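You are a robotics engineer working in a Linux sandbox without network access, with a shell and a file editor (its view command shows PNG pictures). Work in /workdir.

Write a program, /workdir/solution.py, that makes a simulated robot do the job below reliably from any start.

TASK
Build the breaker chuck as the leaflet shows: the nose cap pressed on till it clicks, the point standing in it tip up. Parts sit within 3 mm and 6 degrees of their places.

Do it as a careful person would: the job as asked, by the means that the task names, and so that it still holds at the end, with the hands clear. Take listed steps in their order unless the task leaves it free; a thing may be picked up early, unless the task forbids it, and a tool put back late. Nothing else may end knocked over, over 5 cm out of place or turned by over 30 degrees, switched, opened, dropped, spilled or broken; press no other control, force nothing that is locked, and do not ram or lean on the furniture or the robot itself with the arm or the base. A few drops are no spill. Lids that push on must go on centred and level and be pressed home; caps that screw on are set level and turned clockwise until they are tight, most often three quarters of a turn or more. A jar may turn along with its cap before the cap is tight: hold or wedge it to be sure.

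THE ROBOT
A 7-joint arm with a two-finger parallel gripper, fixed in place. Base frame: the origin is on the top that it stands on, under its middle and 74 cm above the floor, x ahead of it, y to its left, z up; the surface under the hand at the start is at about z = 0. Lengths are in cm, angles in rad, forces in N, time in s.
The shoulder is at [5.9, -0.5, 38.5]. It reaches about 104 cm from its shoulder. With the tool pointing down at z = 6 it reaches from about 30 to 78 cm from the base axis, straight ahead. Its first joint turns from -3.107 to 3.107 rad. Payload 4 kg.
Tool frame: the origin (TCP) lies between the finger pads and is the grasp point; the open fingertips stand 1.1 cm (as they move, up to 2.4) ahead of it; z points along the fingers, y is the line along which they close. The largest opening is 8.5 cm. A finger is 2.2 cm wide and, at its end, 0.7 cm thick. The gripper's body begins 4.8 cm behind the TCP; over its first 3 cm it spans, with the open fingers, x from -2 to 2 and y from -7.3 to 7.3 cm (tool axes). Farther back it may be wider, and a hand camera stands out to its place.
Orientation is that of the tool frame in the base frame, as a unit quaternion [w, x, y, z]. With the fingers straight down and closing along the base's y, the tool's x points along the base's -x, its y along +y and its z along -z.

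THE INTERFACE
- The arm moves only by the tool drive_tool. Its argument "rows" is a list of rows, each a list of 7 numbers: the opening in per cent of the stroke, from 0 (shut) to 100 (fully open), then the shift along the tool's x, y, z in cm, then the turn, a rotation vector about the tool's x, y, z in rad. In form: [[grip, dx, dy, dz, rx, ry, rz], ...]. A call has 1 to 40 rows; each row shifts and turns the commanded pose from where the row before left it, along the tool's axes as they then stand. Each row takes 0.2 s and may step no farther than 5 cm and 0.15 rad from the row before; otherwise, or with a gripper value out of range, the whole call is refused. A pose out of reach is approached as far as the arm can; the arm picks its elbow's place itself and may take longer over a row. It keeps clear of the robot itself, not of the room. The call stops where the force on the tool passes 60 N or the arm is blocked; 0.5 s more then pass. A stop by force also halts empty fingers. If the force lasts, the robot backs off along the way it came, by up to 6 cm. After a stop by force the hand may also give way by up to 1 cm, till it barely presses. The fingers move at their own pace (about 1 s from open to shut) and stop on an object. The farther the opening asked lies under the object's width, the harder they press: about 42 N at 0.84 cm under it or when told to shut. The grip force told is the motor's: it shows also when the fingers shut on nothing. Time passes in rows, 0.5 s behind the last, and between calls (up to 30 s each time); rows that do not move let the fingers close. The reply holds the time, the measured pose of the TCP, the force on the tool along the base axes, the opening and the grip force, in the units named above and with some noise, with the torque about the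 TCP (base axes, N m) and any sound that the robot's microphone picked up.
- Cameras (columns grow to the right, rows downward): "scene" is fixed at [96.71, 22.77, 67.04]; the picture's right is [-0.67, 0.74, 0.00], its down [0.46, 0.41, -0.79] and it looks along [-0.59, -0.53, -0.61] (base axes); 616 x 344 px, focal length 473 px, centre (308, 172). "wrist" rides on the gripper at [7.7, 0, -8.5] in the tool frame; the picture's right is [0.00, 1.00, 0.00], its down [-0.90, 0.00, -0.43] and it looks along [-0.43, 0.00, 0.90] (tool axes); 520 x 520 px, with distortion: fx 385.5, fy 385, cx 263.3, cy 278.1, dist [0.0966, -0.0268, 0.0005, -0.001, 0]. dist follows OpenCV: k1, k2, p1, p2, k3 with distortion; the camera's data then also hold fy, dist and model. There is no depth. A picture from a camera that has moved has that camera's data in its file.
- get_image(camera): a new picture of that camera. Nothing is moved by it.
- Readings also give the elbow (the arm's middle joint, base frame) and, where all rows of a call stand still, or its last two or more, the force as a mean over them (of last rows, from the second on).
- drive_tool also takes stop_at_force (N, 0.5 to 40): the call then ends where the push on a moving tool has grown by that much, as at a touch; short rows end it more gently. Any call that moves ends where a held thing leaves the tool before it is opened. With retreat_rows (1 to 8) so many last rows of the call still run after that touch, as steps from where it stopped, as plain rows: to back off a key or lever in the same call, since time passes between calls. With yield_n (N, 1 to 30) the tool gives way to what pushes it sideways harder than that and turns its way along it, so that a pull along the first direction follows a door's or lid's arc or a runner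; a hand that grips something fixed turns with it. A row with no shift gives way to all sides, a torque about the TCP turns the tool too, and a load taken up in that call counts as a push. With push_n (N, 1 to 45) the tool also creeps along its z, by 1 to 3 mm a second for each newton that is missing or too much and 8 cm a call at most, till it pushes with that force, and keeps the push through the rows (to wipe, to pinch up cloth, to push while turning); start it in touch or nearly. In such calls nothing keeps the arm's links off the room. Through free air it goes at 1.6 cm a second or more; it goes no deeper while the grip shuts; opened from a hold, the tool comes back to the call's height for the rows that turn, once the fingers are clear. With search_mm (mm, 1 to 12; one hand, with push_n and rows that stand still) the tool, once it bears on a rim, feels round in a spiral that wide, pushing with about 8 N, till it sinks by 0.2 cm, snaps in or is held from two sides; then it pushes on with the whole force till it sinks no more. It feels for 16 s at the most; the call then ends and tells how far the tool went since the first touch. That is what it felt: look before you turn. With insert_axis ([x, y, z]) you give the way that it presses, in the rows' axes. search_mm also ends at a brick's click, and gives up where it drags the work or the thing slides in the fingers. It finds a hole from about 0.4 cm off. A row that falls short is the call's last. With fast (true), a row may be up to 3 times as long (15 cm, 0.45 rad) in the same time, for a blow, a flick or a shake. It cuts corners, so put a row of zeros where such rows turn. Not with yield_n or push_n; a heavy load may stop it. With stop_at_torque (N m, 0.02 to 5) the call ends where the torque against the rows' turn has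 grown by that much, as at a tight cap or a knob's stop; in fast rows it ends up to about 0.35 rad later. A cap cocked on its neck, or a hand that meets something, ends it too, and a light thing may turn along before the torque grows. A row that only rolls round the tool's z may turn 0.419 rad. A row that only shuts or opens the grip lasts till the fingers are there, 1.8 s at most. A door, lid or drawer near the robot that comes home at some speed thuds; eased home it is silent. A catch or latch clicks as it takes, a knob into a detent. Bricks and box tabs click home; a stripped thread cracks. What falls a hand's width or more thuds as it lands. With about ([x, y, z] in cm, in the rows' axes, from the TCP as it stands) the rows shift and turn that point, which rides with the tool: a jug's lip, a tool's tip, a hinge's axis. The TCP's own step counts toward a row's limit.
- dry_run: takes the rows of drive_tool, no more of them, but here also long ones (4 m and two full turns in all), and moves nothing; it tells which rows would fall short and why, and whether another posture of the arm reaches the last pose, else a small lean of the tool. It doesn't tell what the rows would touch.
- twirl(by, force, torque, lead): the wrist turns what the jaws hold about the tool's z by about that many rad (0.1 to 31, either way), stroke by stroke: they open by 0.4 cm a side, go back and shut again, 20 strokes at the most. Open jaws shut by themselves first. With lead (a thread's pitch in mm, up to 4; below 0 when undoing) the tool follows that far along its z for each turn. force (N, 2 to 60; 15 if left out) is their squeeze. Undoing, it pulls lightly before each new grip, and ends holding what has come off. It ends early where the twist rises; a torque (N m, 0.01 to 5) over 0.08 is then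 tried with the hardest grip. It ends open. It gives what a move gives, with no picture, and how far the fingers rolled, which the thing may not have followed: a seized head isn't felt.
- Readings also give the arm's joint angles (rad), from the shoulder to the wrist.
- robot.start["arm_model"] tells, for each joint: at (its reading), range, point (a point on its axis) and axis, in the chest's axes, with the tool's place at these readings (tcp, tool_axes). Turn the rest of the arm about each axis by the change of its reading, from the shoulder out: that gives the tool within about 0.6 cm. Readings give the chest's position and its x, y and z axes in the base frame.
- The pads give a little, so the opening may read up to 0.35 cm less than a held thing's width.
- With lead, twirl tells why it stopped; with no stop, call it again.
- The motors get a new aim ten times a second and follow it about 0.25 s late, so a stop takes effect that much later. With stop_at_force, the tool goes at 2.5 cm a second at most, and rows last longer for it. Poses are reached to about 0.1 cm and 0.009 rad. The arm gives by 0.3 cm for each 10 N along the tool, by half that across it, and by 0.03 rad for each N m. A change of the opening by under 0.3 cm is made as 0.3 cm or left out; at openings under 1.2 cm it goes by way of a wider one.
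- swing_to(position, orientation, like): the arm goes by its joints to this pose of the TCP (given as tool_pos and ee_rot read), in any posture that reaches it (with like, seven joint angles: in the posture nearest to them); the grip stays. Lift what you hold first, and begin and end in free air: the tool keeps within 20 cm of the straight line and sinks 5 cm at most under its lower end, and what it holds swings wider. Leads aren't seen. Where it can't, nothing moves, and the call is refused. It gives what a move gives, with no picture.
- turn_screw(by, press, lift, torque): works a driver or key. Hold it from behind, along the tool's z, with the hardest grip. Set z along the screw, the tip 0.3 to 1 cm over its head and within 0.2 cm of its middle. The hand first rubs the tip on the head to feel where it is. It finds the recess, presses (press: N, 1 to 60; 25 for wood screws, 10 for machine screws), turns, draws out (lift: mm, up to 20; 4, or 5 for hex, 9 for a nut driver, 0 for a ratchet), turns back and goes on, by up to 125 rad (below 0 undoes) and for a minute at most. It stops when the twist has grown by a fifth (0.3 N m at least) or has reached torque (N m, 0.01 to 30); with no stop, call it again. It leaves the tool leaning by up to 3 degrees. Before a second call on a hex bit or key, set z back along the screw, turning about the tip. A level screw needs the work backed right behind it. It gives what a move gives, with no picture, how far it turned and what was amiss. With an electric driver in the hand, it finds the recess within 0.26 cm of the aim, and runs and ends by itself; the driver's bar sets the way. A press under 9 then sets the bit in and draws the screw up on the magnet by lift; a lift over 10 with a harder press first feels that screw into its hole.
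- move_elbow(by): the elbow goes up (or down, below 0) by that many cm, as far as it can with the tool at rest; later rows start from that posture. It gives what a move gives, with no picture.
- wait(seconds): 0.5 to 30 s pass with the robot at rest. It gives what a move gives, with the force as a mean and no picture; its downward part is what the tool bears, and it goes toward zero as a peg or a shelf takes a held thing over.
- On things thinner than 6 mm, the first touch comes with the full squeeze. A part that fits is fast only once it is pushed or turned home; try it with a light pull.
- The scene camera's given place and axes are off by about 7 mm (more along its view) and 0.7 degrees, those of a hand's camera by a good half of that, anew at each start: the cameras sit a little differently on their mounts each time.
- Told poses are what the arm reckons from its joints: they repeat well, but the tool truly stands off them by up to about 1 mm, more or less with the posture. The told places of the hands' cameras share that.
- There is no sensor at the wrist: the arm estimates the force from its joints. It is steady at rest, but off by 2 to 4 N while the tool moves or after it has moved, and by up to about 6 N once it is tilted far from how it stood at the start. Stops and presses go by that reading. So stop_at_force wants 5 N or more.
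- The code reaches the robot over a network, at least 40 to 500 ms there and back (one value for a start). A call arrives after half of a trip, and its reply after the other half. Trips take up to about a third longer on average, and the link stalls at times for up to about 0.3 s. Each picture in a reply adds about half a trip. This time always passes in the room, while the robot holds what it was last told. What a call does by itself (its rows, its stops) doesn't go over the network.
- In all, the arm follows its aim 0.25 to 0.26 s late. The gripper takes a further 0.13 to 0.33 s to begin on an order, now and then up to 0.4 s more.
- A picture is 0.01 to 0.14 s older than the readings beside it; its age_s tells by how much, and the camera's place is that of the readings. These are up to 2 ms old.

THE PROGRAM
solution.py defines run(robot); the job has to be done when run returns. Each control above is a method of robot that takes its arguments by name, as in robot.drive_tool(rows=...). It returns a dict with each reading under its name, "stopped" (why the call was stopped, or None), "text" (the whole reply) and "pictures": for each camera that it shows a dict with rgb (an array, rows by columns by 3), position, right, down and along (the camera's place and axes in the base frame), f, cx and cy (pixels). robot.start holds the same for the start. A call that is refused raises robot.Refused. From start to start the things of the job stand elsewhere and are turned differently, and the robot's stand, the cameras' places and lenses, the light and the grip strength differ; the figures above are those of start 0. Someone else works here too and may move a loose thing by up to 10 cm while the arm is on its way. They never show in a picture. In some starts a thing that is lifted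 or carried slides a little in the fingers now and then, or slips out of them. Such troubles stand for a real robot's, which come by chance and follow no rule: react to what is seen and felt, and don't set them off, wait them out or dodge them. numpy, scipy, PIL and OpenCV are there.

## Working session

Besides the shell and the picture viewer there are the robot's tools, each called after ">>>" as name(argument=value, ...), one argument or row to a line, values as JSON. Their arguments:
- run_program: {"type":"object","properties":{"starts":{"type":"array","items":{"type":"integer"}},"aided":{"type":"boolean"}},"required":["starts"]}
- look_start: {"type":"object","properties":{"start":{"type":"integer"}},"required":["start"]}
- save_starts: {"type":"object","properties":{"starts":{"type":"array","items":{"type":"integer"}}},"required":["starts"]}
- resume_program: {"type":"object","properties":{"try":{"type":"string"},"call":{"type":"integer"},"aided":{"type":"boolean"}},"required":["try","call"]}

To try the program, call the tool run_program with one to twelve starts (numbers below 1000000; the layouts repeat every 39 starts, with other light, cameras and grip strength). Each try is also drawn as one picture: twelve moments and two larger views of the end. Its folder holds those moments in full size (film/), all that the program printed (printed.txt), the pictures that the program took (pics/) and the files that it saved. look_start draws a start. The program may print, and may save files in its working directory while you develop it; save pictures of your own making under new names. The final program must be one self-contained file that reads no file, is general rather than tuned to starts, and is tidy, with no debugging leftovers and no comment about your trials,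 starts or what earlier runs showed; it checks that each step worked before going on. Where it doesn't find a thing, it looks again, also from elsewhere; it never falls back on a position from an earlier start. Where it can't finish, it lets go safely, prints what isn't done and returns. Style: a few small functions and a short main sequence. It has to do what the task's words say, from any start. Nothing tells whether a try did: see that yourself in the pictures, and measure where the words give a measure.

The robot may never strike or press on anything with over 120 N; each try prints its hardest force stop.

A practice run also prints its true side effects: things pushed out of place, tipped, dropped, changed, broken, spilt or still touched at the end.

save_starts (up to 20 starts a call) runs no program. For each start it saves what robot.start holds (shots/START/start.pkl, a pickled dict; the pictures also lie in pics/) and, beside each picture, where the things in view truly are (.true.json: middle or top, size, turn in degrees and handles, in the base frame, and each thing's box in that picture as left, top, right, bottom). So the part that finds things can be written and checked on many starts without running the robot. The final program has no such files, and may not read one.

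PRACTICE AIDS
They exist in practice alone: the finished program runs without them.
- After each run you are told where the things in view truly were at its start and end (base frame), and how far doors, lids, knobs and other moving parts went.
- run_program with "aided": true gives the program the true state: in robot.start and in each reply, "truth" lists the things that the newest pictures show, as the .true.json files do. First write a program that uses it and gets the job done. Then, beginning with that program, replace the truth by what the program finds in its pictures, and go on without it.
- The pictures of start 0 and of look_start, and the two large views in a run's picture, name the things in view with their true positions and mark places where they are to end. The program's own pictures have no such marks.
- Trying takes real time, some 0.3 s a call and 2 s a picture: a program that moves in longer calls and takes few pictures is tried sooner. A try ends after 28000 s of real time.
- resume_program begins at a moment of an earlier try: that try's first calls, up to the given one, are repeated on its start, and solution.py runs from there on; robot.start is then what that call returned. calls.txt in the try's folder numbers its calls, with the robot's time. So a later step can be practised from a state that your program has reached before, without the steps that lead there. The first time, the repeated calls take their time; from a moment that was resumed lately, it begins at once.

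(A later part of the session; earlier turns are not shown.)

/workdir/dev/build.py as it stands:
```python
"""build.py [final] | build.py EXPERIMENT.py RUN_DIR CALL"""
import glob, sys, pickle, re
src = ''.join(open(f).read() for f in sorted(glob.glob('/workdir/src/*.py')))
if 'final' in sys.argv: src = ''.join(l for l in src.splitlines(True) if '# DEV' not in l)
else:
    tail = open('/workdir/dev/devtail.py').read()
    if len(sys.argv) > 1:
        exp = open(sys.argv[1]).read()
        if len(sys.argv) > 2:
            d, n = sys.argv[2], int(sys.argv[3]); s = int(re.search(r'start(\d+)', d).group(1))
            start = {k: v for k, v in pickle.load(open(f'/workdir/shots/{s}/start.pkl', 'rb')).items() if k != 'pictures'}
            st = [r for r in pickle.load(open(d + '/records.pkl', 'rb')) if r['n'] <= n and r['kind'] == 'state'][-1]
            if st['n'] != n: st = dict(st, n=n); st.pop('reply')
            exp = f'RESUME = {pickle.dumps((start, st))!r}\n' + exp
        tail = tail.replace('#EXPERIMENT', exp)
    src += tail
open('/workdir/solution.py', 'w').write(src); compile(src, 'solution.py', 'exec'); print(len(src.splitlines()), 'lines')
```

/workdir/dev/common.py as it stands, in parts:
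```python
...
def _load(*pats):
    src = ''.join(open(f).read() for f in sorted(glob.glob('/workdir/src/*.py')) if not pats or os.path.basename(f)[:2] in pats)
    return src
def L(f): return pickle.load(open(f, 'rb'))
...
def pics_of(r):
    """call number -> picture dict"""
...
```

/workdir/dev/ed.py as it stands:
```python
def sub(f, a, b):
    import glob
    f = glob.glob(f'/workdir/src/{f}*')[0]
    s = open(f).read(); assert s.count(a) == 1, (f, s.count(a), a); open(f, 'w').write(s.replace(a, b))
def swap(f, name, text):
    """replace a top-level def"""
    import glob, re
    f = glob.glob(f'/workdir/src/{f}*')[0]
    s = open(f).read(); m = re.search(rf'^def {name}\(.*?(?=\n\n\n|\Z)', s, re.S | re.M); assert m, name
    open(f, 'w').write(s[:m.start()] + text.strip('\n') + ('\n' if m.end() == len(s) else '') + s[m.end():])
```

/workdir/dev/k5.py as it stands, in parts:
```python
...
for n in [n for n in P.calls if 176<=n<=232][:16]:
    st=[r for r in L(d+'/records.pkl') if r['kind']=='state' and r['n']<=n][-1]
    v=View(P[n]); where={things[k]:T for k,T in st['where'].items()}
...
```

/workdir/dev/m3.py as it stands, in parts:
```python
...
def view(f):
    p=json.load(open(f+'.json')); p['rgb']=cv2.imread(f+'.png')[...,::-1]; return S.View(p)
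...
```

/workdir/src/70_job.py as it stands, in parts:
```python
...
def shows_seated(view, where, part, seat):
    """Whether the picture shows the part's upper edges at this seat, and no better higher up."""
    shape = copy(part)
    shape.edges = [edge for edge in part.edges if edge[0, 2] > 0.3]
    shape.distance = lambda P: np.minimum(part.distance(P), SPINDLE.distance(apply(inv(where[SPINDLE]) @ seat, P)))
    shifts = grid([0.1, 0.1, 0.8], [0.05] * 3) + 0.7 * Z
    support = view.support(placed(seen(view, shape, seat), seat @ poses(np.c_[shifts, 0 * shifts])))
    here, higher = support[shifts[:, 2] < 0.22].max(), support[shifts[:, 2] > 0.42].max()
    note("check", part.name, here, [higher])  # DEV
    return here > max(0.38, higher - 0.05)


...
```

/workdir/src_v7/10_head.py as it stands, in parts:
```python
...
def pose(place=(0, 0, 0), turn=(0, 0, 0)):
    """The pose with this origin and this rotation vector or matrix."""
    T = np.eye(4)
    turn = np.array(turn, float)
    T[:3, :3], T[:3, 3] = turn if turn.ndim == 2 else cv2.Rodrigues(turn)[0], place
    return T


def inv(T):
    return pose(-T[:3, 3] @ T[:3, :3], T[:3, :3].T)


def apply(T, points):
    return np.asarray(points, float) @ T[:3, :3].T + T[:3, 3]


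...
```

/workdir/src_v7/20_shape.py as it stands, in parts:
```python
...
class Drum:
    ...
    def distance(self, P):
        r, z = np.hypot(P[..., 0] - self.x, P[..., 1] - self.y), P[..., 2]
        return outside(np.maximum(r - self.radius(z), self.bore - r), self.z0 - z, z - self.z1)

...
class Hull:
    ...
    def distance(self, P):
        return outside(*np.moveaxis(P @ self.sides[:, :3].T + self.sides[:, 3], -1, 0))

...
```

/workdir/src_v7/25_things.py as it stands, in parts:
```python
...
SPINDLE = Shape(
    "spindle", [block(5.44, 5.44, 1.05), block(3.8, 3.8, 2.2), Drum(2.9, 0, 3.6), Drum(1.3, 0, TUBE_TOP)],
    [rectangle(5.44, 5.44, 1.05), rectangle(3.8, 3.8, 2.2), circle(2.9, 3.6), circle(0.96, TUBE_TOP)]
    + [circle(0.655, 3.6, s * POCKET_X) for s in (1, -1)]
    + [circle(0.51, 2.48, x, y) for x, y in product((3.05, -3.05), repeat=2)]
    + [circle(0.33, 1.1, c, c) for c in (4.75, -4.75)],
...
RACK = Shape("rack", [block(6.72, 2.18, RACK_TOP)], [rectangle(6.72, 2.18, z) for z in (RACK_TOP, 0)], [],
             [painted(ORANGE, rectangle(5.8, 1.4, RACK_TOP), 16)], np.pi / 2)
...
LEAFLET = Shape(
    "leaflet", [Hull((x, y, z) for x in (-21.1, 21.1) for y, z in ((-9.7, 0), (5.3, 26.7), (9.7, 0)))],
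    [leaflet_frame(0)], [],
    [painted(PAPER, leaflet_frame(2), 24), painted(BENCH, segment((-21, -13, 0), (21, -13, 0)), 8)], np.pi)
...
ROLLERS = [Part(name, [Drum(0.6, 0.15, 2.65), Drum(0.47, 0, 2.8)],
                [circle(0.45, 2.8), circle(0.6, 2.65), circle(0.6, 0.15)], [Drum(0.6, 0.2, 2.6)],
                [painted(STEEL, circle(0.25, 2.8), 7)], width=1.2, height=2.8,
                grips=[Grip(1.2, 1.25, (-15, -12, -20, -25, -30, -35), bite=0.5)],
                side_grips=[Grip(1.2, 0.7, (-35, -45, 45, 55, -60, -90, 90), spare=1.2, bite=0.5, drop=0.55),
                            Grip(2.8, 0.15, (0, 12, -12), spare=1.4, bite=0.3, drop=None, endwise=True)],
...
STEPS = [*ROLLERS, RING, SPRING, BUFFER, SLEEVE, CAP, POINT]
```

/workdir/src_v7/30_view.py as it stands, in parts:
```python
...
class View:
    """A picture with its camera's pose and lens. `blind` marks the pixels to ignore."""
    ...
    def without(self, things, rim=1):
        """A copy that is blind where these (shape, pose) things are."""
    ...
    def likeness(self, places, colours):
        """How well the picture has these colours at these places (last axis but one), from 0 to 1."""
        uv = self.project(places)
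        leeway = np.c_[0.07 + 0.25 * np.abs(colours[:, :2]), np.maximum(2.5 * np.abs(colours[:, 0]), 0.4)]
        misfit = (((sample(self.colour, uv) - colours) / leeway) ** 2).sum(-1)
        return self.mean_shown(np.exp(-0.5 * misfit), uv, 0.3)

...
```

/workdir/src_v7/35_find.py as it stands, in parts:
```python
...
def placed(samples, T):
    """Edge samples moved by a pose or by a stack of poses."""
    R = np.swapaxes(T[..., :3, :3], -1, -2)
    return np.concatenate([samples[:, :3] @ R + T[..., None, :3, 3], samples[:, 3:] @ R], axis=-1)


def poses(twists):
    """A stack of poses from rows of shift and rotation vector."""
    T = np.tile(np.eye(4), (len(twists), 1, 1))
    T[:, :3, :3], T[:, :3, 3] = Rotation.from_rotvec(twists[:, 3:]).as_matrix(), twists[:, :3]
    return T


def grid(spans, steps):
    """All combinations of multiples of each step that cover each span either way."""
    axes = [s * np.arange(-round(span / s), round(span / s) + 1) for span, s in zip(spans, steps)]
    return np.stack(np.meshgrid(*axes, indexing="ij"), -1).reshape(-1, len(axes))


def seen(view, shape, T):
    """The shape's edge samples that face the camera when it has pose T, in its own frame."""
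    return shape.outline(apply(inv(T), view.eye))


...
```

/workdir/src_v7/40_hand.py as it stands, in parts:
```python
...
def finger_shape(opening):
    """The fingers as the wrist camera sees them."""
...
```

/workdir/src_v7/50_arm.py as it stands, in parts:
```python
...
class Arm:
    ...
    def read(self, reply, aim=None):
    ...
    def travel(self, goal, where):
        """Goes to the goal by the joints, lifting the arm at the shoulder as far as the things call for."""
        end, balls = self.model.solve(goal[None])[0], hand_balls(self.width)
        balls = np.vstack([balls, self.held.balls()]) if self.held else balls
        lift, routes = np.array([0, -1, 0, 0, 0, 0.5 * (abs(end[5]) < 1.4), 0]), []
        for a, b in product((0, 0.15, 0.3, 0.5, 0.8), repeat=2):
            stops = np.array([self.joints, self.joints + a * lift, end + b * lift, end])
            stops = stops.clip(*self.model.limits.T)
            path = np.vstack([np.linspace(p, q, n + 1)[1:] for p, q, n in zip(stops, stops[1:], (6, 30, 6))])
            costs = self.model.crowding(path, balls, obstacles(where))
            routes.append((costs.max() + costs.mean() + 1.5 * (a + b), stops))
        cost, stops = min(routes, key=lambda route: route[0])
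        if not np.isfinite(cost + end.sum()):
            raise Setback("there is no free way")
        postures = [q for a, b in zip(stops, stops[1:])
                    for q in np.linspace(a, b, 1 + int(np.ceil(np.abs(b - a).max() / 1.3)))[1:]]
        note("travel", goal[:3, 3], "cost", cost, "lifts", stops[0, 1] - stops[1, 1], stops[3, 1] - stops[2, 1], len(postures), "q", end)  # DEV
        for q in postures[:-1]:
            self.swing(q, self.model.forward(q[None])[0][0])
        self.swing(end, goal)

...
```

```bash
cd /workdir && cat > dev/n1.py <<'E'
"""seat check: positives, and negatives (next part's seat in this part's check picture)"""
from common import *
exec(_load())
def note(*a, **k): pass
things = {t.name: t for t in [SPINDLE, RACK, LEAFLET, *STEPS]}
def scores(view, where, part, seat):
    shape = copy(part)
    shape.edges = [edge for edge in part.edges if edge[0, 2] > 0.3]
    shape.distance = lambda P: np.minimum(part.distance(P), SPINDLE.distance(apply(inv(where[SPINDLE]) @ seat, P)))
    shifts = grid([0.1, 0.1, 0.8], [0.05] * 3) + 0.7 * Z
    S = seen(view, shape, seat)
    support = view.support(placed(S, seat @ poses(np.c_[shifts, 0 * shifts])))
    here, higher = support[shifts[:, 2] < 0.22].max(), support[shifts[:, 2] > 0.42].max()
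    sw = part.swatches[0]
    col = view.likeness(apply(seat, sw[:, :3]), sw[:, 3:])
    return here, higher, col
out = []
for d in sorted(glob.glob('runs/02[5-7]_*') + glob.glob('runs/038_*')):
    try: R = L(d + '/records.pkl')
    except Exception: continue
    P = pics_of(d)
    for r in R:
        if r['kind'] != 'check': continue
        where = {things[k]: v for k, v in r['where'].items()}
        part = things[r['part']]
        v = View(P[r['n']]); v.camera = r['tool'] @ r['mount']; v = v.without([(finger_shape(r['width']), r['tool'])])
        out.append((d, r['n'], part.name, 1, *scores(v, where, part, r['seat'])))
        i = STEPS.index(part)
        if 1 <= i < 7:
            nxt = STEPS[i + 1]
            out.append((d, r['n'], nxt.name, 0, *scores(v, where, nxt, where[SPINDLE] @ pose(nxt.seat * Z))))
        if i == 0:
            seat = where[SPINDLE] @ pose(turn=np.pi * Z) @ inv(where[SPINDLE]) @ r['seat']
            out.append((d, r['n'], STEPS[1].name, 0, *scores(v, where, STEPS[1], seat)))
pickle.dump(out, open('dev/n1.pkl', 'wb'))
np.set_printoptions(precision=2, suppress=True, linewidth=200)
for p in STEPS:
    for k in (1, 0):
        A = np.array([o[4:] for o in out if o[2] == p.name and o[3] == k])
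        if len(A): print(p.name, 'POS' if k else 'neg', len(A), 'here', np.percentile(A[:, 0], [0, 5, 50, 95, 100]), 'col', np.percentile(A[:, 2], [0, 5, 50, 95, 100]), 'pass', int((A[:, 0] > np.maximum(.38, A[:, 1] - .05)).sum()))
E
python dev/n1.py; grep -h "travel" runs/02[5-7]*/log.txt | awk '{for(i=1;i<=NF;i++) if($i=="lifts") print $(i+1),$(i+2)}' | sort | uniq -c
```

```text
first locking roller POS 37 here [0.44 0.47 0.73 0.78 0.82] col [0.17 0.2  0.45 0.93 0.99] pass 37
second locking roller POS 37 here [0.56 0.6  0.71 0.77 0.78] col [0.16 0.18 0.48 0.88 0.98] pass 37
second locking roller neg 37 here [0.06 0.09 0.16 0.3  0.31] col [0.13 0.15 0.55 0.62 0.65] pass 0
locking ring POS 37 here [0.64 0.66 0.71 0.74 0.77] col [0.49 0.54 0.69 0.87 0.89] pass 37
locking ring neg 37 here [0.08 0.11 0.14 0.18 0.23] col [0.42 0.43 0.47 0.55 0.64] pass 0
coil spring POS 37 here [0.47 0.6  0.76 0.85 0.86] col [0.28 0.29 0.38 0.62 0.74] pass 37
coil spring neg 37 here [0.   0.04 0.07 0.09 0.13] col [0.14 0.15 0.21 0.34 0.35] pass 0
buffer ring POS 59 here [-0.05  0.01  0.79  0.85  0.86] col [0.01 0.01 0.44 0.66 0.7 ] pass 36
buffer ring neg 37 here [-0.04  0.02  0.05  0.11  0.12] col [0.   0.01 0.01 0.01 0.08] pass 0
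grip sleeve POS 36 here [0.51 0.6  0.74 0.79 0.79] col [0.16 0.19 0.37 0.67 0.72] pass 36
grip sleeve neg 59 here [-0.03  0.    0.23  0.3   0.35] col [0.   0.   0.01 0.08 0.11] pass 0
nose cap POS 36 here [0.52 0.56 0.78 0.83 0.83] col [0.44 0.52 0.74 0.92 0.96] pass 36
nose cap neg 36 here [0.2  0.24 0.31 0.36 0.38] col [0.11 0.18 0.26 0.31 0.34] pass 1
point POS 35 here [0.71 0.74 0.81 0.85 0.86] col [0.13 0.21 0.49 0.77 0.79] pass 35
point neg 36 here [-0.09 -0.08 -0.03  0.02  0.02] col [0.01 0.03 0.48 0.62 0.63] pass 0
   1430 0.0 0.0
    211 0.0 0.15
      4 0.0 0.3
      1 0.0 0.5
     10 0.15 0.0
      3 0.15 0.15
      2 0.3 0.0
      1 0.3 0.15
      2 0.5 0.0
```

```bash
cd /workdir && for d in runs/0{15,20,22,25,26,27,38}_*; do grep -H -B3 -A1 "STOP.*left the tool" $d/log.txt 2>/dev/null | grep -E "travel|STOP|SETBACK" | cut -c6-190; done | head -120
```

```text
015_start1/log.txt-[51] travel [40.27 28.84 17.65] cost 0.06 lifts 0.0 0.0 2 q [0.85 0.54 0.   2.12 0.82 0.3  1.69]
015_start1/log.txt:[52] STOP the held thing left the tool; the commanded pose is now the measured one
015_start1/log.txt-[52] SETBACK the second locking roller slipped in the fingers TRUE [34.0, 27.3, 0.6] tilt 90 in tool [ 3.36 -1.08 13.01]
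015_start13/log.txt:[183] STOP stopped in row 2: the held thing left the tool; the commanded pose is now the measured one
015_start35/log.txt:[189] STOP stopped in row 3: the held thing left the tool; the commanded pose is now the measured one
015_start35/log.txt-[189] SETBACK the nose cap slipped in the fingers TRUE [16.7, 16.8, 0.9] tilt 0 in tool [-7.2  -0.14  6.51]
015_start9/log.txt-[52] travel [40.38 23.93 17.61] cost 0.01 lifts 0.0 0.0 2 q [0.7  0.5  0.   2.16 0.48 0.29 2.15]
015_start9/log.txt:[53] STOP the held thing left the tool; the commanded pose is now the measured one
015_start9/log.txt-[53] SETBACK the second locking roller slipped in the fingers TRUE [33.3, 23.5, 0.6] tilt 90 in tool [ 2.01  1.02 13.59]
015_start9/log.txt-[204] travel [44.91 24.3  19.19] cost 0.25 lifts 0.0 0.15 3 q [ 0.33  0.76  0.    1.57 -0.38  1.09  2.4 ]
015_start9/log.txt:[206] STOP the held thing left the tool; the commanded pose is now the measured one
015_start9/log.txt-[206] SETBACK the grip sleeve slipped in the fingers TRUE [82.4, 28.8, 2.9] tilt 85 in tool [-26.58  24.66  15.78]
020_start10/log.txt:[193] STOP stopped in row 2: the held thing left the tool; the commanded pose is now the measured one
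020_start22/log.txt-[187] travel [44.56 29.51 18.63] cost 0.0 lifts 0.0 0.0 1 q [0.65 0.67 0.   1.68 0.   0.8  1.08]
020_start22/log.txt:[191] STOP stopped in row 3: the held thing left the tool; the commanded pose is now the measured one
022_start39/log.txt:[88] STOP stopped in row 3: the held thing left the tool; the commanded pose is now the measured one
022_start39/log.txt-[88] SETBACK the locking ring slipped in the fingers 
022_start39/log.txt-[131] travel [ 50.48 -19.39  18.08] cost 0.07 lifts 0.0 0.0 1 q [-0.28  0.66  0.    1.74  0.32  0.72 -1.64]
022_start39/log.txt:[132] STOP the held thing left the tool; the commanded pose is now the measured one
022_start39/log.txt-[132] SETBACK the coil spring slipped in the fingers 
022_start77/log.txt:[152] STOP stopped in row 3: the held thing left the tool; the commanded pose is now the measured one
022_start77/log.txt-[152] SETBACK the grip sleeve slipped in the fingers 
022_start77/log.txt-[165] travel [44.44 19.4  19.12] cost 0.25 lifts 0.0 0.15 2 q [ 0.33  0.53  0.    1.98 -0.36  0.57  1.43]
022_start77/log.txt:[166] STOP the held thing left the tool; the commanded pose is now the measured one
022_start77/log.txt-[166] SETBACK the grip sleeve slipped in the fingers 
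022_start77/log.txt-[188] travel [59.47  4.98  9.47] cost 1.17 lifts 0.5 0.15 5 q [ 0.01  1.29  0.    0.74 -0.14  1.63 -0.25]
022_start77/log.txt:[192] STOP the held thing left the tool; the commanded pose is now the measured one
022_start77/log.txt-[192] SETBACK the grip sleeve slipped in the fingers 
025_start46/log.txt-[193] travel [42.45 28.91 18.63] cost 0.0 lifts 0.0 0.0 1 q [ 0.67  0.63  0.    1.75  0.    0.76 -1.29]
025_start46/log.txt:[197] STOP stopped in row 3: the held thing left the tool; the commanded pose is now the measured one
025_start50/log.txt-[179] SETBACK the grip sleeve isn't where it should be in the hand 
025_start50/log.txt:[181] STOP stopped in row 1: the held thing left the tool; the commanded pose is now the measured one
025_start50/log.txt-[198] travel [48.91 -0.15 19.14] cost 0.25 lifts 0.0 0.15 3 q [-0.16  0.58  0.    1.88 -0.32  0.72  1.88]
025_start50/log.txt:[199] STOP the held thing left the tool; the commanded pose is now the measured one
025_start50/log.txt-[199] SETBACK the grip sleeve slipped in the fingers 
025_start50/log.txt:[252] STOP stopped in row 2: the held thing left the tool; the commanded pose is now the measured one
026_start59/log.txt-[129] travel [64.58  6.69  8.67] cost 0.22 lifts 0.0 0.0 2 q [ 0.33  1.05  0.    1.32  0.55  0.88 -2.01]
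026_start59/log.txt:[130] STOP the held thing left the tool; the commanded pose is now the measured one
026_start59/log.txt-[130] SETBACK the buffer ring slipped in the fingers 
026_start59/log.txt:[152] STOP stopped in row 2: the held thing left the tool; the commanded pose is now the measured one
026_start59/log.txt-[152] SETBACK the buffer ring slipped in the fingers 
026_start59/log.txt-[170] travel [60.05 23.4  18.05] cost 0.31 lifts 0.0 0.15 2 q [ 0.41  0.87  0.    1.27 -0.    1.   -0.  ]
026_start59/log.txt:[171] STOP the held thing left the tool; the commanded pose is now the measured one
026_start59/log.txt-[171] SETBACK the buffer ring slipped in the fingers 
026_start62/log.txt:[26] STOP stopped in row 6: the held thing left the tool; the commanded pose is now the measured one
026_start62/log.txt-[26] SETBACK the first locking roller slipped in the fingers 
026_start62/log.txt-[209] travel [44.45 19.56 18.63] cost 0.0 lifts 0.0 0.0 1 q [0.47 0.58 0.   1.87 0.   0.7  1.26]
026_start62/log.txt:[213] STOP stopped in row 3: the held thing left the tool; the commanded pose is now the measured one
027_start102/log.txt:[28] STOP stopped in row 4: the held thing left the tool; the commanded pose is now the measured one
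027_start102/log.txt-[28] SETBACK the first locking roller slipped in the fingers 
027_start102/log.txt-[143] travel [61.79 18.15  8.61] cost 0.0 lifts 0.0 0.0 1 q [ 0.32  0.92  0.    1.58  0.03  0.44 -0.08]
027_start102/log.txt:[145] STOP stopped in row 40: the held thing left the tool; the commanded pose is now the measured one
027_start102/log.txt-[145] SETBACK the buffer ring slipped in the fingers 
027_start102/log.txt-[229] travel [54.48 34.64 18.63] cost 0.0 lifts 0.0 0.0 1 q [ 0.62  0.88  0.    1.22 -0.    1.05 -2.03]
027_start102/log.txt:[233] STOP stopped in row 3: the held thing left the tool; the commanded pose is now the measured one
027_start80/log.txt-[133] travel [45.67 34.93 18.03] cost 0.31 lifts 0.0 0.15 2 q [0.74 0.72 0.   1.58 0.06 0.78 0.94]
027_start80/log.txt:[134] STOP the held thing left the tool; the commanded pose is now the measured one
027_start80/log.txt-[134] SETBACK the buffer ring slipped in the fingers 
027_start80/log.txt-[205] travel [44.28 34.36 17.89] cost 0.2 lifts 0.0 0.0 1 q [ 0.7   0.64  0.    1.81 -0.11  0.49  0.34]
027_start80/log.txt:[206] STOP the held thing left the tool; the commanded pose is now the measured one
027_start80/log.txt-[206] SETBACK the nose cap slipped in the fingers 
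027_start81/log.txt-[84] travel [54.41 34.44 18.34] cost 0.69 lifts 0.0 0.15 2 q [ 0.58  0.77  0.    1.5  -0.11  0.68  0.43]
027_start81/log.txt:[85] STOP the held thing left the tool; the commanded pose is now the measured one
027_start81/log.txt-[85] SETBACK the locking ring slipped in the fingers 
027_start81/log.txt-[181] travel [54.04 34.22 19.16] cost 0.25 lifts 0.0 0.15 3 q [ 0.59  0.69  0.    2.1   0.14 -0.4  -0.07]
027_start81/log.txt:[182] STOP the held thing left the tool; the commanded pose is now the measured one
027_start81/log.txt-[182] SETBACK the grip sleeve slipped in the fingers 
027_start81/log.txt-[277] travel [54.21 34.64 29.44] cost 0.03 lifts 0.0 0.0 1 q [ 0.7   0.66  0.    1.31  0.18  1.04 -0.9 ]
027_start81/log.txt:[278] STOP the held thing left the tool; the commanded pose is now the measured one
027_start81/log.txt-[278] SETBACK the point slipped in the fingers 
027_start98/log.txt-[32] travel [63.68 25.23 17.7 ] cost 0.24 lifts 0.0 0.15 2 q [ 0.38  1.23  0.    0.5  -0.06  1.67 -0.22]
027_start98/log.txt:[33] STOP the held thing left the tool; the commanded pose is now the measured one
027_start98/log.txt-[33] SETBACK the first locking roller slipped in the fingers 
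027_start98/log.txt-[57] travel [56.29  5.89  8.78] cost 0.0 lifts 0.0 0.0 1 q [ 0.27  0.84  0.    2.13 -0.74 -0.38  0.23]
027_start98/log.txt:[58] STOP the held thing left the tool; the commanded pose is now the measured one
027_start98/log.txt-[58] SETBACK the first locking roller slipped in the fingers 
038_start161/log.txt-[184] travel [59.29 29.7  17.87] cost 0.23 lifts 0.0 0.15 2 q [ 0.59  0.85  0.    1.34  0.22  0.85 -1.09]
038_start161/log.txt:[185] STOP the held thing left the tool; the commanded pose is now the measured one
038_start161/log.txt-[185] SETBACK the nose cap slipped in the fingers TRUE [44.4, 37.8, 0.9] tilt 0 in tool [-3.28  0.89 11.42]
038_start162/log.txt-[58] travel [ 46.16 -20.32  17.63] cost 0.24 lifts 0.0 0.15 2 q [-0.64  0.55  0.    2.1  -0.8   0.35 -1.61]
038_start162/log.txt:[59] STOP the held thing left the tool; the commanded pose is now the measured one
038_start162/log.txt-[59] SETBACK the second locking roller slipped in the fingers TRUE [58.8, -20.8, 1.4] tilt 173 in tool [ 2.91 -1.17 22.79]
```

```bash
cd /workdir && python - <<'E'
exec(open('/workdir/dev/ed.py').read())
sub('70', "    return here > max(0.38, higher - 0.05)\n", "    return here > max(0.38 if part in ROLLERS else 0.46, higher - 0.05)\n")
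sub('50', "product((0, 0.15, 0.3, 0.5, 0.8), repeat=2)", "product((0, 0.06, 0.15, 0.3, 0.5, 0.8), repeat=2)")
E
python dev/build.py && python dev/sheet.py 039
```

```text
1555 lines
```

View /workdir/view/a.png

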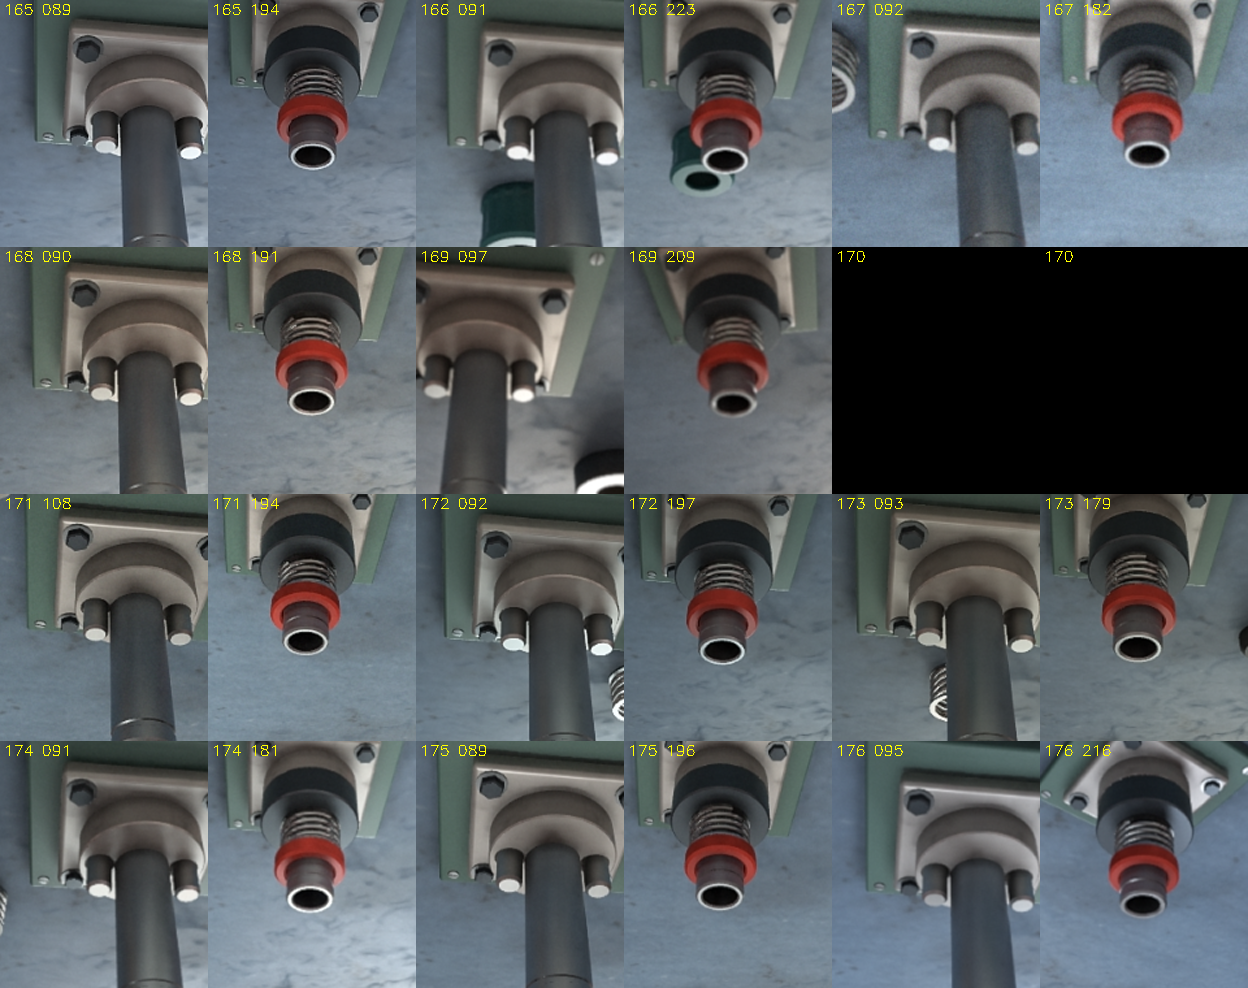

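>>> run_program(
  starts=[177,178,179,182,183,184,186,187,188,189,190,191],
)

```text
start 177: the program ran to its end; ended at 525 s after 226 calls; force stops 0; side effects: none; picture: runs/040_start177/film.png
truly, at the start (base frame, cm): locking roller middle [35.3, 30.6, 3.4], turned 9.0 degrees; locking roller middle [39.5, 31.3, 3.4], turned 9.0 degrees; locking ring middle [35.0, 39.6, 1.1], turned 33.0 degrees; coil spring middle [74.8, 22.3, 1.2], turned 86.0 degrees; buffer ring middle [45.6, 33.7, 0.6], turned -49.0 degrees; grip sleeve middle [88.0, 34.4, 2.0], turned 139.0 degrees; short breaker point middle [30.8, 29.9, 8.4], turned 9.0 degrees; rubber nose cap middle [56.5, 16.7, 0.9], turned -127.0 degrees
truly, at the end (base frame, cm): locking ring middle [54.5, 29.7, 4.7], turned -3.0 degrees; grip sleeve middle [54.6, 29.6, 7.7], turned -107.0 degrees; short breaker point middle [54.5, 29.6, 14.0], turned 54.0 degrees; rubber nose cap middle [54.5, 29.6, 10.7], turned -118.0 degrees
The chuck is built.
calls 226 cpu 37

start 178: the program ran to its end; ended at 472 s after 246 calls; force stops 0; side effects: none; picture: runs/040_start178/film.png
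truly, at the start (base frame, cm): locking roller middle [25.3, 30.6, 3.4], turned 9.0 degrees; locking roller middle [29.5, 31.3, 3.4], turned 9.0 degrees; locking ring middle [37.8, 38.9, 1.1], turned -121.0 degrees; coil spring middle [67.1, 49.4, 1.2], turned -131.0 degrees; buffer ring middle [60.1, 34.2, 0.6], turned 144.0 degrees; grip sleeve middle [72.0, 37.0, 2.0], turned 91.0 degrees; short breaker point middle [20.8, 29.9, 8.4], turned 9.0 degrees; rubber nose cap middle [48.2, 17.6, 0.9], turned -57.0 degrees; chuck leaflet middle [32.0, 57.4, 13.3], turned 9.0 degrees; circuit board middle [-20.4, 33.5, 0.7], turned 12.0 degrees
truly, at the end (base frame, cm): locking ring middle [44.5, 29.7, 4.7], turned -97.0 degrees; grip sleeve middle [44.6, 29.6, 7.7], turned 100.0 degrees; short breaker point middle [44.5, 29.6, 14.0], turned -66.0 degrees; rubber nose cap middle [44.5, 29.6, 10.7], turned -47.0 degrees
[100] SETBACK the coil spring isn't where it was thought to be 
Trying again: the coil spring isn't where it was thought to be.
The chuck is built.
calls 246 cpu 46

start 179: the program ran to its end; ended at 440 s after 232 calls; force stops 0; side effects: none; picture: runs/040_start179/film.png
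truly, at the start (base frame, cm): locking roller middle [25.3, 20.6, 3.4], turned 9.0 degrees; locking roller middle [29.5, 21.3, 3.4], turned 9.0 degrees; locking ring middle [55.2, 9.7, 1.1], turned -57.0 degrees; coil spring middle [46.2, 28.4, 1.2], turned 122.0 degrees; buffer ring middle [72.0, 16.5, 0.6], turned -1.0 degrees; grip sleeve middle [58.3, 21.3, 2.0], turned 88.0 degrees; short breaker point middle [20.8, 19.9, 8.4], turned 9.0 degrees; rubber nose cap middle [21.9, 28.4, 0.9], turned -11.0 degrees; chuck leaflet middle [39.5, 51.1, 13.3], turned 9.0 degrees
truly, at the end (base frame, cm): locking ring middle [44.6, 19.6, 4.7], turned 12.0 degrees; grip sleeve middle [44.5, 19.6, 7.7], turned 140.0 degrees; short breaker point middle [44.5, 19.6, 14.0], turned -68.0 degrees; rubber nose cap middle [44.5, 19.6, 10.7], turned -35.0 degrees; chuck leaflet middle [39.5, 51.1, 13.3], turned 9.0 degrees
The chuck is built.
calls 232 cpu 36

start 182: the program ran to its end; ended at 544 s after 247 calls; force stops 0; side effects: none; picture: runs/040_start182/film.png
truly, at the start (base frame, cm): locking roller middle [25.3, 20.6, 3.4], turned 9.0 degrees; locking roller middle [29.5, 21.3, 3.4], turned 9.0 degrees; locking ring middle [56.4, 11.2, 1.1], turned -153.0 degrees; coil spring middle [30.1, 28.6, 1.2], turned 111.0 degrees; buffer ring middle [38.1, 32.8, 0.6], turned 113.0 degrees; grip sleeve middle [60.7, 31.6, 2.0], turned -60.0 degrees; short breaker point middle [20.8, 19.9, 8.4], turned 9.0 degrees; rubber nose cap middle [22.2, 25.6, 0.9], turned 66.0 degrees; chuck leaflet middle [40.1, 50.8, 13.3], turned 8.0 degrees
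truly, at the end (base frame, cm): locking ring middle [44.5, 19.6, 4.7], turned -84.0 degrees; grip sleeve middle [44.6, 19.6, 7.7], turned -157.0 degrees; short breaker point middle [44.5, 19.6, 14.0], turned -66.0 degrees; rubber nose cap middle [44.5, 19.6, 10.7], turned 29.0 degrees; chuck leaflet middle [40.1, 50.8, 13.3], turned 8.0 degrees
[134] SETBACK the buffer ring isn't between the fingers 
Trying again: the buffer ring isn't between the fingers.
The chuck is built.
calls 247 cpu 44

start 183: the program ran to its end; ended at 627 s after 281 calls; force stops 0; side effects: none; picture: runs/040_start183/film.png
truly, at the start (base frame, cm): locking roller middle [25.3, 20.6, 3.4], turned 9.0 degrees; locking roller middle [29.5, 21.3, 3.4], turned 9.0 degrees; locking ring middle [39.6, 30.1, 1.1], turned -88.0 degrees; coil spring middle [58.5, 10.1, 1.2], turned 57.0 degrees; buffer ring middle [29.3, 27.8, 0.6], turned 89.0 degrees; grip sleeve middle [69.1, 34.9, 2.0], turned 98.0 degrees; short breaker point middle [20.8, 19.9, 8.4], turned 9.0 degrees; rubber nose cap middle [41.7, 1.7, 0.9], turned -50.0 degrees; chuck leaflet middle [35.3, 44.9, 13.3], turned -1.0 degrees
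truly, at the end (base frame, cm): locking ring middle [44.5, 19.7, 4.7], turned -94.0 degrees; grip sleeve middle [44.5, 19.5, 7.7], turned 91.0 degrees; short breaker point middle [44.5, 19.6, 14.0], turned -66.0 degrees; rubber nose cap middle [44.5, 19.6, 10.7], turned -56.0 degrees; chuck leaflet middle [35.3, 44.9, 13.3], turned -1.0 degrees
[162] SETBACK the grip sleeve slipped in the fingers 
Trying again: the grip sleeve slipped in the fingers.
The chuck is built.
calls 281 cpu 56

start 184: the program ran to its end; ended at 467 s after 225 calls; force stops 0; side effects: none; picture: runs/040_start184/film.png
truly, at the start (base frame, cm): locking roller middle [40.3, 25.6, 3.4], turned 9.0 degrees; locking roller middle [44.5, 26.3, 3.4], turned 9.0 degrees; locking ring middle [75.1, 20.3, 1.1], turned 33.0 degrees; coil spring middle [82.1, 28.6, 1.2], turned -71.0 degrees; buffer ring middle [50.4, 31.0, 0.6], turned -108.0 degrees; grip sleeve middle [77.2, 38.5, 2.0], turned -139.0 degrees; short breaker point middle [35.8, 24.9, 8.4], turned 9.0 degrees; rubber nose cap middle [33.1, 33.2, 0.9], turned 130.0 degrees
truly, at the end (base frame, cm): locking ring middle [59.6, 24.6, 4.7], turned 42.0 degrees; grip sleeve middle [59.5, 24.5, 7.7], turned -71.0 degrees; short breaker point middle [59.5, 24.6, 14.0], turned 63.0 degrees; rubber nose cap middle [59.5, 24.6, 10.7], turned 139.0 degrees
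The chuck is built.
calls 225 cpu 36

start 186: the program ran to its end; ended at 445 s after 233 calls; force stops 0; side effects: none; picture: runs/040_start186/film.png
truly, at the start (base frame, cm): locking roller middle [35.3, 35.6, 3.4], turned 9.0 degrees; locking roller middle [39.5, 36.3, 3.4], turned 9.0 degrees; locking ring middle [70.1, 41.6, 1.1], turned -43.0 degrees; coil spring middle [45.5, 43.2, 1.2], turned -45.0 degrees; buffer ring middle [61.4, 44.6, 0.6], turned 26.0 degrees; grip sleeve middle [62.2, 22.8, 2.0], turned -170.0 degrees; short breaker point middle [30.8, 34.9, 8.4], turned 9.0 degrees; rubber nose cap middle [53.0, 22.6, 0.9], turned 42.0 degrees
truly, at the end (base frame, cm): locking ring middle [54.6, 34.7, 4.7], turned -44.0 degrees; grip sleeve middle [54.5, 34.6, 7.7], turned -146.0 degrees; short breaker point middle [54.5, 34.6, 14.0], turned 39.0 degrees; rubber nose cap middle [54.5, 34.6, 10.7], turned 80.0 degrees
The chuck is built.
calls 233 cpu 38

start 187: the program ran to its end; ended at 455 s after 229 calls; force stops 0; side effects: none; picture: runs/040_start187/film.png
truly, at the start (base frame, cm): locking roller middle [63.8, 34.7, 3.4], turned -126.0 degrees; locking roller middle [61.4, 31.3, 3.4], turned -126.0 degrees; locking ring middle [39.6, -0.4, 1.1], turned -12.0 degrees; coil spring middle [53.0, 4.4, 1.2], turned 76.0 degrees; buffer ring middle [40.3, 15.0, 0.6], turned 162.0 degrees; grip sleeve middle [63.8, 24.1, 2.0], turned 125.0 degrees; short breaker point middle [66.5, 38.4, 8.4], turned -126.0 degrees; rubber nose cap middle [75.6, 37.6, 0.9], turned 116.0 degrees; chuck leaflet middle [75.1, 4.3, 13.3], turned -129.0 degrees
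truly, at the end (base frame, cm): locking ring middle [49.6, 21.8, 4.7], turned 42.0 degrees; grip sleeve middle [49.6, 21.8, 7.7], turned 135.0 degrees; short breaker point middle [49.5, 21.8, 14.0], turned -126.0 degrees; rubber nose cap middle [49.6, 21.8, 10.8], turned 110.0 degrees
The chuck is built.
calls 229 cpu 36

start 188: the program ran to its end; ended at 450 s after 243 calls; force stops 0; side effects: none; picture: runs/040_start188/film.png
truly, at the start (base frame, cm): locking roller middle [35.3, 35.6, 3.4], turned 9.0 degrees; locking roller middle [39.5, 36.3, 3.4], turned 9.0 degrees; locking ring middle [64.2, 32.6, 1.1], turned 159.0 degrees; coil spring middle [43.7, 24.6, 1.2], turned -6.0 degrees; buffer ring middle [72.0, 46.1, 0.6], turned 4.0 degrees; grip sleeve middle [89.3, 38.5, 2.0], turned -159.0 degrees; short breaker point middle [30.8, 34.9, 8.4], turned 9.0 degrees; rubber nose cap middle [51.6, 44.5, 0.9], turned 53.0 degrees; chuck leaflet middle [48.7, 64.7, 13.3], turned 14.0 degrees
truly, at the end (base frame, cm): locking ring middle [54.6, 34.6, 4.7], turned 167.0 degrees; grip sleeve middle [54.6, 34.6, 7.7], turned -150.0 degrees; short breaker point middle [54.5, 34.6, 14.0], turned 39.0 degrees; rubber nose cap middle [54.5, 34.6, 10.7], turned 46.0 degrees
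The chuck is built.
calls 243 cpu 37

start 189: the program ran to its end; ended at 488 s after 242 calls; force stops 0; side effects: none; picture: runs/040_start189/film.png
truly, at the start (base frame, cm): locking roller middle [40.3, 25.6, 3.4], turned 9.0 degrees; locking roller middle [44.5, 26.3, 3.4], turned 9.0 degrees; locking ring middle [67.7, 37.1, 1.1], turned -72.0 degrees; coil spring middle [50.4, 23.9, 1.2], turned -107.0 degrees; buffer ring middle [43.6, 34.8, 0.6], turned 163.0 degrees; grip sleeve middle [88.9, 28.1, 2.0], turned -24.0 degrees; short breaker point middle [35.8, 24.9, 8.4], turned 9.0 degrees; rubber nose cap middle [58.6, 7.3, 0.9], turned 44.0 degrees
truly, at the end (base frame, cm): locking ring middle [59.5, 24.7, 4.7], turned -77.0 degrees; grip sleeve middle [59.5, 24.6, 7.7], turned -120.0 degrees; short breaker point middle [59.5, 24.6, 14.0], turned 69.0 degrees; rubber nose cap middle [59.5, 24.6, 10.7], turned 53.0 degrees
The chuck is built.
calls 242 cpu 38

start 190: the program ran to its end; ended at 468 s after 249 calls; force stops 0; side effects: none; picture: runs/040_start190/film.png
truly, at the start (base frame, cm): locking roller middle [30.3, 25.6, 3.4], turned 9.0 degrees; locking roller middle [34.5, 26.3, 3.4], turned 9.0 degrees; locking ring middle [40.6, 37.1, 1.1], turned 58.0 degrees; coil spring middle [61.5, 21.8, 1.2], turned 48.0 degrees; buffer ring middle [61.5, 34.3, 0.6], turned 158.0 degrees; grip sleeve middle [72.2, 33.4, 2.0], turned 31.0 degrees; short breaker point middle [25.8, 24.9, 8.4], turned 9.0 degrees; rubber nose cap middle [37.9, 18.8, 0.9], turned 35.0 degrees
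truly, at the end (base frame, cm): locking ring middle [49.4, 24.6, 4.7], turned 22.0 degrees; grip sleeve middle [49.6, 24.6, 7.7], turned 67.0 degrees; short breaker point middle [49.5, 24.6, 14.0], turned -81.0 degrees; rubber nose cap middle [49.5, 24.6, 10.7], turned -17.0 degrees
[156] SETBACK the grip sleeve slipped in the fingers 
Trying again: the grip sleeve slipped in the fingers.
The chuck is built.
calls 249 cpu 51

start 191: the program ran to its end; ended at 480 s after 232 calls; force stops 0; side effects: none; picture: runs/040_start191/film.png
truly, at the start (base frame, cm): locking roller middle [30.3, 25.6, 3.4], turned 9.0 degrees; locking roller middle [34.5, 26.3, 3.4], turned 9.0 degrees; locking ring middle [30.8, 35.7, 1.1], turned 145.0 degrees; coil spring middle [60.6, 16.2, 1.2], turned -73.0 degrees; buffer ring middle [70.2, 32.6, 0.6], turned -51.0 degrees; grip sleeve middle [52.4, 37.3, 2.0], turned -27.0 degrees; short breaker point middle [25.8, 24.9, 8.4], turned 9.0 degrees; rubber nose cap middle [16.6, 17.0, 0.9], turned 28.0 degrees; chuck leaflet middle [49.2, 56.1, 13.3], turned 9.0 degrees
truly, at the end (base frame, cm): locking ring middle [49.4, 24.6, 4.7], turned 108.0 degrees; grip sleeve middle [49.4, 24.7, 7.7], turned -18.0 degrees; short breaker point middle [49.5, 24.6, 14.0], turned -81.0 degrees; rubber nose cap middle [49.5, 24.6, 10.7], turned -159.0 degrees
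The chuck is built.
calls 232 cpu 37
```

```bash
cd /workdir; grep -h "travel" runs/040*/log.txt | awk '{for(i=1;i<=NF;i++) if($i=="lifts") print $(i+1),$(i+2)}' | sort | uniq -c; echo; grep -H "STOP" runs/040*/log.txt | cut -c10-150 | grep -v "the push grew\|touch" | head -30; echo; grep -H "push" runs/040*/log.txt | grep -v STOP | grep False | cut -c10-150; echo; grep -h "check" runs/040*/log.txt | awk '{n=$3" "$4; v=$(NF-1); if(!(n in m)||v<m[n]) m[n]=v} END{for(k in m) print k,m[k]}' | sort | head -20; grep -h "HEARD" runs/040*/log.txt | cut -d' ' -f2- | sort | uniq -c; grep -h "press" runs/040*/log.txt | cut -c1-120
```

```text
    326 0.0 0.0
     68 0.0 0.06
      1 0.0 0.15
      1 0.0 0.3
      3 0.06 0.0
     10 0.06 0.06
      1 0.15 0.06
      1 0.15 0.15
      1 0.15 0.3

start178/log.txt:[197] STOP stopped in row 2: the held thing left the tool; the commanded pose is now the measured one
start179/log.txt:[92] STOP stopped in row 40: the force on the tool changed by as much as was asked; the commanded pose now lies on the r
start182/log.txt:[223] STOP stopped in row 30: the force on the tool changed by as much as was asked; the commanded pose now lies on the r
start183/log.txt:[65] STOP stopped in row 10: the force on the tool changed by as much as was asked; the commanded pose now lies on the r
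start183/log.txt:[162] STOP the held thing left the tool; the commanded pose is now the measured one
start183/log.txt:[245] STOP stopped in row 9: the force on the tool changed by as much as was asked; the commanded pose now lies on the ro
start183/log.txt:[273] STOP stopped in row 8: the force on the tool changed by as much as was asked; the commanded pose now lies on the ro
start186/log.txt:[161] STOP stopped in row 17: the force on the tool changed by as much as was asked; the commanded pose now lies on the r
start187/log.txt:[204] STOP stopped in row 30: the force on the tool changed by as much as was asked; the commanded pose now lies on the r
start188/log.txt:[219] STOP stopped in row 30: the force on the tool changed by as much as was asked; the commanded pose now lies on the r
start189/log.txt:[39] STOP stopped in row 8: the force on the tool changed by as much as was asked; the commanded pose now lies on the ro
start189/log.txt:[90] STOP stopped in row 16: the force on the tool changed by as much as was asked; the commanded pose now lies on the r
start189/log.txt:[91] STOP stopped in row 4: the force on the tool changed by as much as was asked; the commanded pose now lies on the ro
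start189/log.txt:[95] STOP stopped in row 17: the force on the tool changed by as much as was asked; the commanded pose now lies on the r
start189/log.txt:[96] STOP stopped in row 4: the force on the tool changed by as much as was asked; the commanded pose now lies on the ro
start190/log.txt:[89] STOP stopped in row 37: the force on the tool changed by as much as was asked; the commanded pose now lies on the r
start190/log.txt:[156] STOP the held thing left the tool; the commanded pose is now the measured one
start190/log.txt:[186] STOP stopped in row 16: the force on the tool changed by as much as was asked; the commanded pose now lies on the r
start191/log.txt:[89] STOP stopped in row 40: the force on the tool changed by as much as was asked; the commanded pose now lies on the r

start179/log.txt:[92] push [-0.02  0.03  0.02] [-1.7 -0.1  0.9] 5.96 False
start183/log.txt:[65] push [ 0.04  0.01 -0.01] [-0.3 -1.7  0.3] 1.18 False
start183/log.txt:[245] push [0.03 0.01 0.63] [-0.4 -0.9 -1.2] 3.81 False
start183/log.txt:[273] push [-0.01  0.03  5.14] [-0.3  0.2 -3.7] 1.78 False
start186/log.txt:[161] push [0.01 0.03 3.03] [-0.2  0.9  0.2] 5.31 False
start189/log.txt:[39] push [-0.06 -0.04  0.92] [-0.8  4.1  3.7] 1.21 False
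start189/log.txt:[90] push [-0.05 -0.04  5.39] [ 1.6  3.  -0.4] 5.95 False
start189/log.txt:[91] push [-0.08 -0.04  5.26] [-0.2  3.8  1.3] 5.95 False
start189/log.txt:[95] push [-0.06 -0.01  5.39] [1.5 2.5 0.4] 5.92 False
start189/log.txt:[96] push [-0.07  0.    5.33] [0.3 2.7 2. ] 5.92 False
start190/log.txt:[89] push [0.06 0.   0.89] [ 3.1  3.7 -1.4] 5.95 False
start190/log.txt:[186] push [0.03 0.04 3.13] [0.4 0.5 0. ] 5.38 False
start191/log.txt:[89] push [-0.11  0.04  0.13] [ 1.2 -1.6  1.9] 5.97 False

buffer ring 0.77
coil spring 0.52
first locking 0.52
grip sleeve 0.45
locking ring 0.67
nose cap 0.55
point 0.71 0.71
point 0.72 0.72
point 0.74 0.74
point 0.75 0.75
point 0.78 0.78
point 0.79 0.79
point 0.8 0.8
point 0.81 0.81
point 0.83 0.83
point 0.84 0.84
second locking 0.52
     12 HEARD snap
      2 HEARD thud
[202] press nose cap 9.74 [-3.7 -4.2 16.1] 2.08 snap 
[219] press nose cap 9.78 [-4.5 -2.3 17.5] 2.08 snap 
[208] press nose cap 9.72 [-3.6 -2.4 18.8] 2.08 snap 
[223] press nose cap 9.8 [-2.2  0.3  0.2] 1.95 snap 
[256] press nose cap 9.77 [-2.9 -2.4 19. ] 2.04 snap 
[200] press nose cap 9.84 [-5.3 -2.3 14.9] 2.08 snap 
[172] press grip sleeve 5.68 [-1.6  3.   9. ] 3.15  
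[177] press grip sleeve 5.66 [-2.3 -1.5 10.4] 3.13  
[209] press nose cap 9.77 [-2.1 -1.1 17.2] 2.08 snap 
[204] press nose cap 9.81 [-1.7  2.5  4.1] 2.75 snap 
[219] press nose cap 9.76 [0. 0. 0.] 1.96 snap 
[217] press nose cap 9.81 [-5.1 -1.3 16.9] 2.08 snap 
[224] press nose cap 9.81 [-2.3 -2.4 19. ] 2.05 snap 
[207] press nose cap 9.77 [-3.1 -5.3 15.6] 2.04 snap 
```

```bash
cd /workdir && sed -n '/plan locking ring/,/check locking ring/p' runs/040_start189/log.txt | cut -c1-200; grep -E "mount|calib" runs/040_start189/log.txt; sed -n '/^\[3[3-9]\]/p;/^\[4[0-5]\]/p' runs/040_start189/log.txt | cut -c1-200
```

```text
[72] plan locking ring [67.81 37.32  0.  ] lean 0.0 cost 1.05 tilt 12.0 yaw 30.0
[73] travel [67.66 37.23 11.2 ] cost 0.0 lifts 0.0 0.0 1 q [ 0.54  1.13  0.    0.94  0.01  0.86 -0.02]
[75] close locking ring 0.81 [67.62 37.09  0.  ] 0.0 [0.81 0.22 0.32 0.45]
[75] plan locking ring [67.62 37.09  0.  ] lean 0.0 cost 0.73 tilt 12.0 yaw 30.0
[79] between [ 0.03 -0.    0.08] 0.63 
[80] gripped 5.95 34.4 off [-0.01  0.02  0.  ]
[83] in hand [-0.01 -0.02 -0.03] 0.16 [0.65 0.65 0.72] w 5.95 35.0  
[83] travel [59.41 24.58 18.33] cost 0.56 lifts 0.0 0.06 2 q [ 0.43  0.75  0.    1.54  0.01  0.65 -0.02]
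[86] in hand [ 0.1   0.04 -0.01] 0.31 [0.61 0.56 0.68] w 5.95 35.2  
[88] in hand [-0.05 -0.04 -0.02] 0.4 [0.61 0.64 0.65] w 5.95 35.0  
[88] line up [-0.08 -0.07  0.  ] spindle [-0.04  0.01  0.  ] aim off [-0.   -0.    0.02] [ 0.    0.41 -0.09]
[90] STOP stopped in row 16: the force on the tool changed by as much as was asked; the commanded pose now lies on the r
[90] push [-0.05 -0.04  5.39] [ 1.6  3.  -0.4] 5.95 False
[91] STOP stopped in row 4: the force on the tool changed by as much as was asked; the commanded pose now lies on the ro
[91] push [-0.08 -0.04  5.26] [-0.2  3.8  1.3] 5.95 False
[93] in hand [-0.05 -0.    0.03] -5.5 [0.44 0.58 0.72] w 5.95 34.7  SLID
[93] line up [ 0.16  0.09 -0.13] spindle [-0.06  0.02  0.  ] aim off [-0.01 -0.    0.08] [-0.09  0.02 -0.13]
[95] STOP stopped in row 17: the force on the tool changed by as much as was asked; the commanded pose now lies on the r
[95] push [-0.06 -0.01  5.39] [1.5 2.5 0.4] 5.92 False
[96] STOP stopped in row 4: the force on the tool changed by as much as was asked; the commanded pose now lies on the ro
[96] push [-0.07  0.    5.33] [0.3 2.7 2. ] 5.92 False
[98] in hand [-0.24  0.01 -0.07] -12.63 [0.57 0.55 0.79] w 5.92 34.9  SLID
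[98] line up [0.29 0.12 0.  ] spindle [-0.08 -0.03 -0.  ] aim off [-0.06  0.   -0.01] [-0.06  0.07 -0.09]
[100] in hand [ 0.01 -0.01 -0.01] 0.04 [0.72 0.72 0.77] w 5.92 33.6  
[100] line up [ 0.09  0.01 -0.03] spindle [-0.05 -0.01 -0.01] aim off [-0.06 -0.02  0.03] [ 0.07 -0.03 -0.08]
[102] push [ 0.04 -0.05 -0.08] [0.7 2.3 3.3] 5.92 True
[105] look [59.57 24.67  4.65] [105. -25.   1.] 0.27
[106] travel [57.38 32.85 15.9 ] cost 0.0 lifts 0.0 0.0 2 q [0.76 1.11 0.   0.9  0.39 1.37 0.95]
[109] 
[109] check locking ring 0.74 [0.35]
[9] calib [59.33 24.63  0.  ] 8.76 0.81
[12] calib [59.69 24.71  0.51] 8.63 0.7
[15] calib [59.32 24.62  0.12] 8.89 0.72
[18] calib [59.56 24.43  0.09] 8.64 0.76
[18] mount [ 0.07 -0.29  0.08] [-0.09  0.08 -0.05] spindle [59.57 24.67] 8.81 rms px 0.54
[34] in hand [-0.02  0.   -0.  ] 0.06 [0.56 0.56] w 1.21 33.6  
[37] in hand [ 0.01 -0.01  0.01] -0.06 [0.48 0.49] w 1.21 33.3  
[37] line up [ 0.08 -0.03  0.01] spindle [-0.02 -0.02  0.07] aim off [-0.07 -0.01  0.01] [ 0.31  0.04 -0.02]
[39] STOP stopped in row 8: the force on the tool changed by as much as was asked; the commanded pose now lies on the ro
[39] push [-0.06 -0.04  0.92] [-0.8  4.1  3.7] 1.21 False
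[40] push [-0.09 -0.01  0.01] [-0.2  2.8  2.5] 1.21 True
[43] look [61.55 24.98  3.8 ] [105. -25.   1.] 0.27
[44] travel [59.52 32.52 14.51] cost 0.0 lifts 0.0 0.0 1 q [0.73 1.16 0.   0.82 0.39 1.38 0.98]
```

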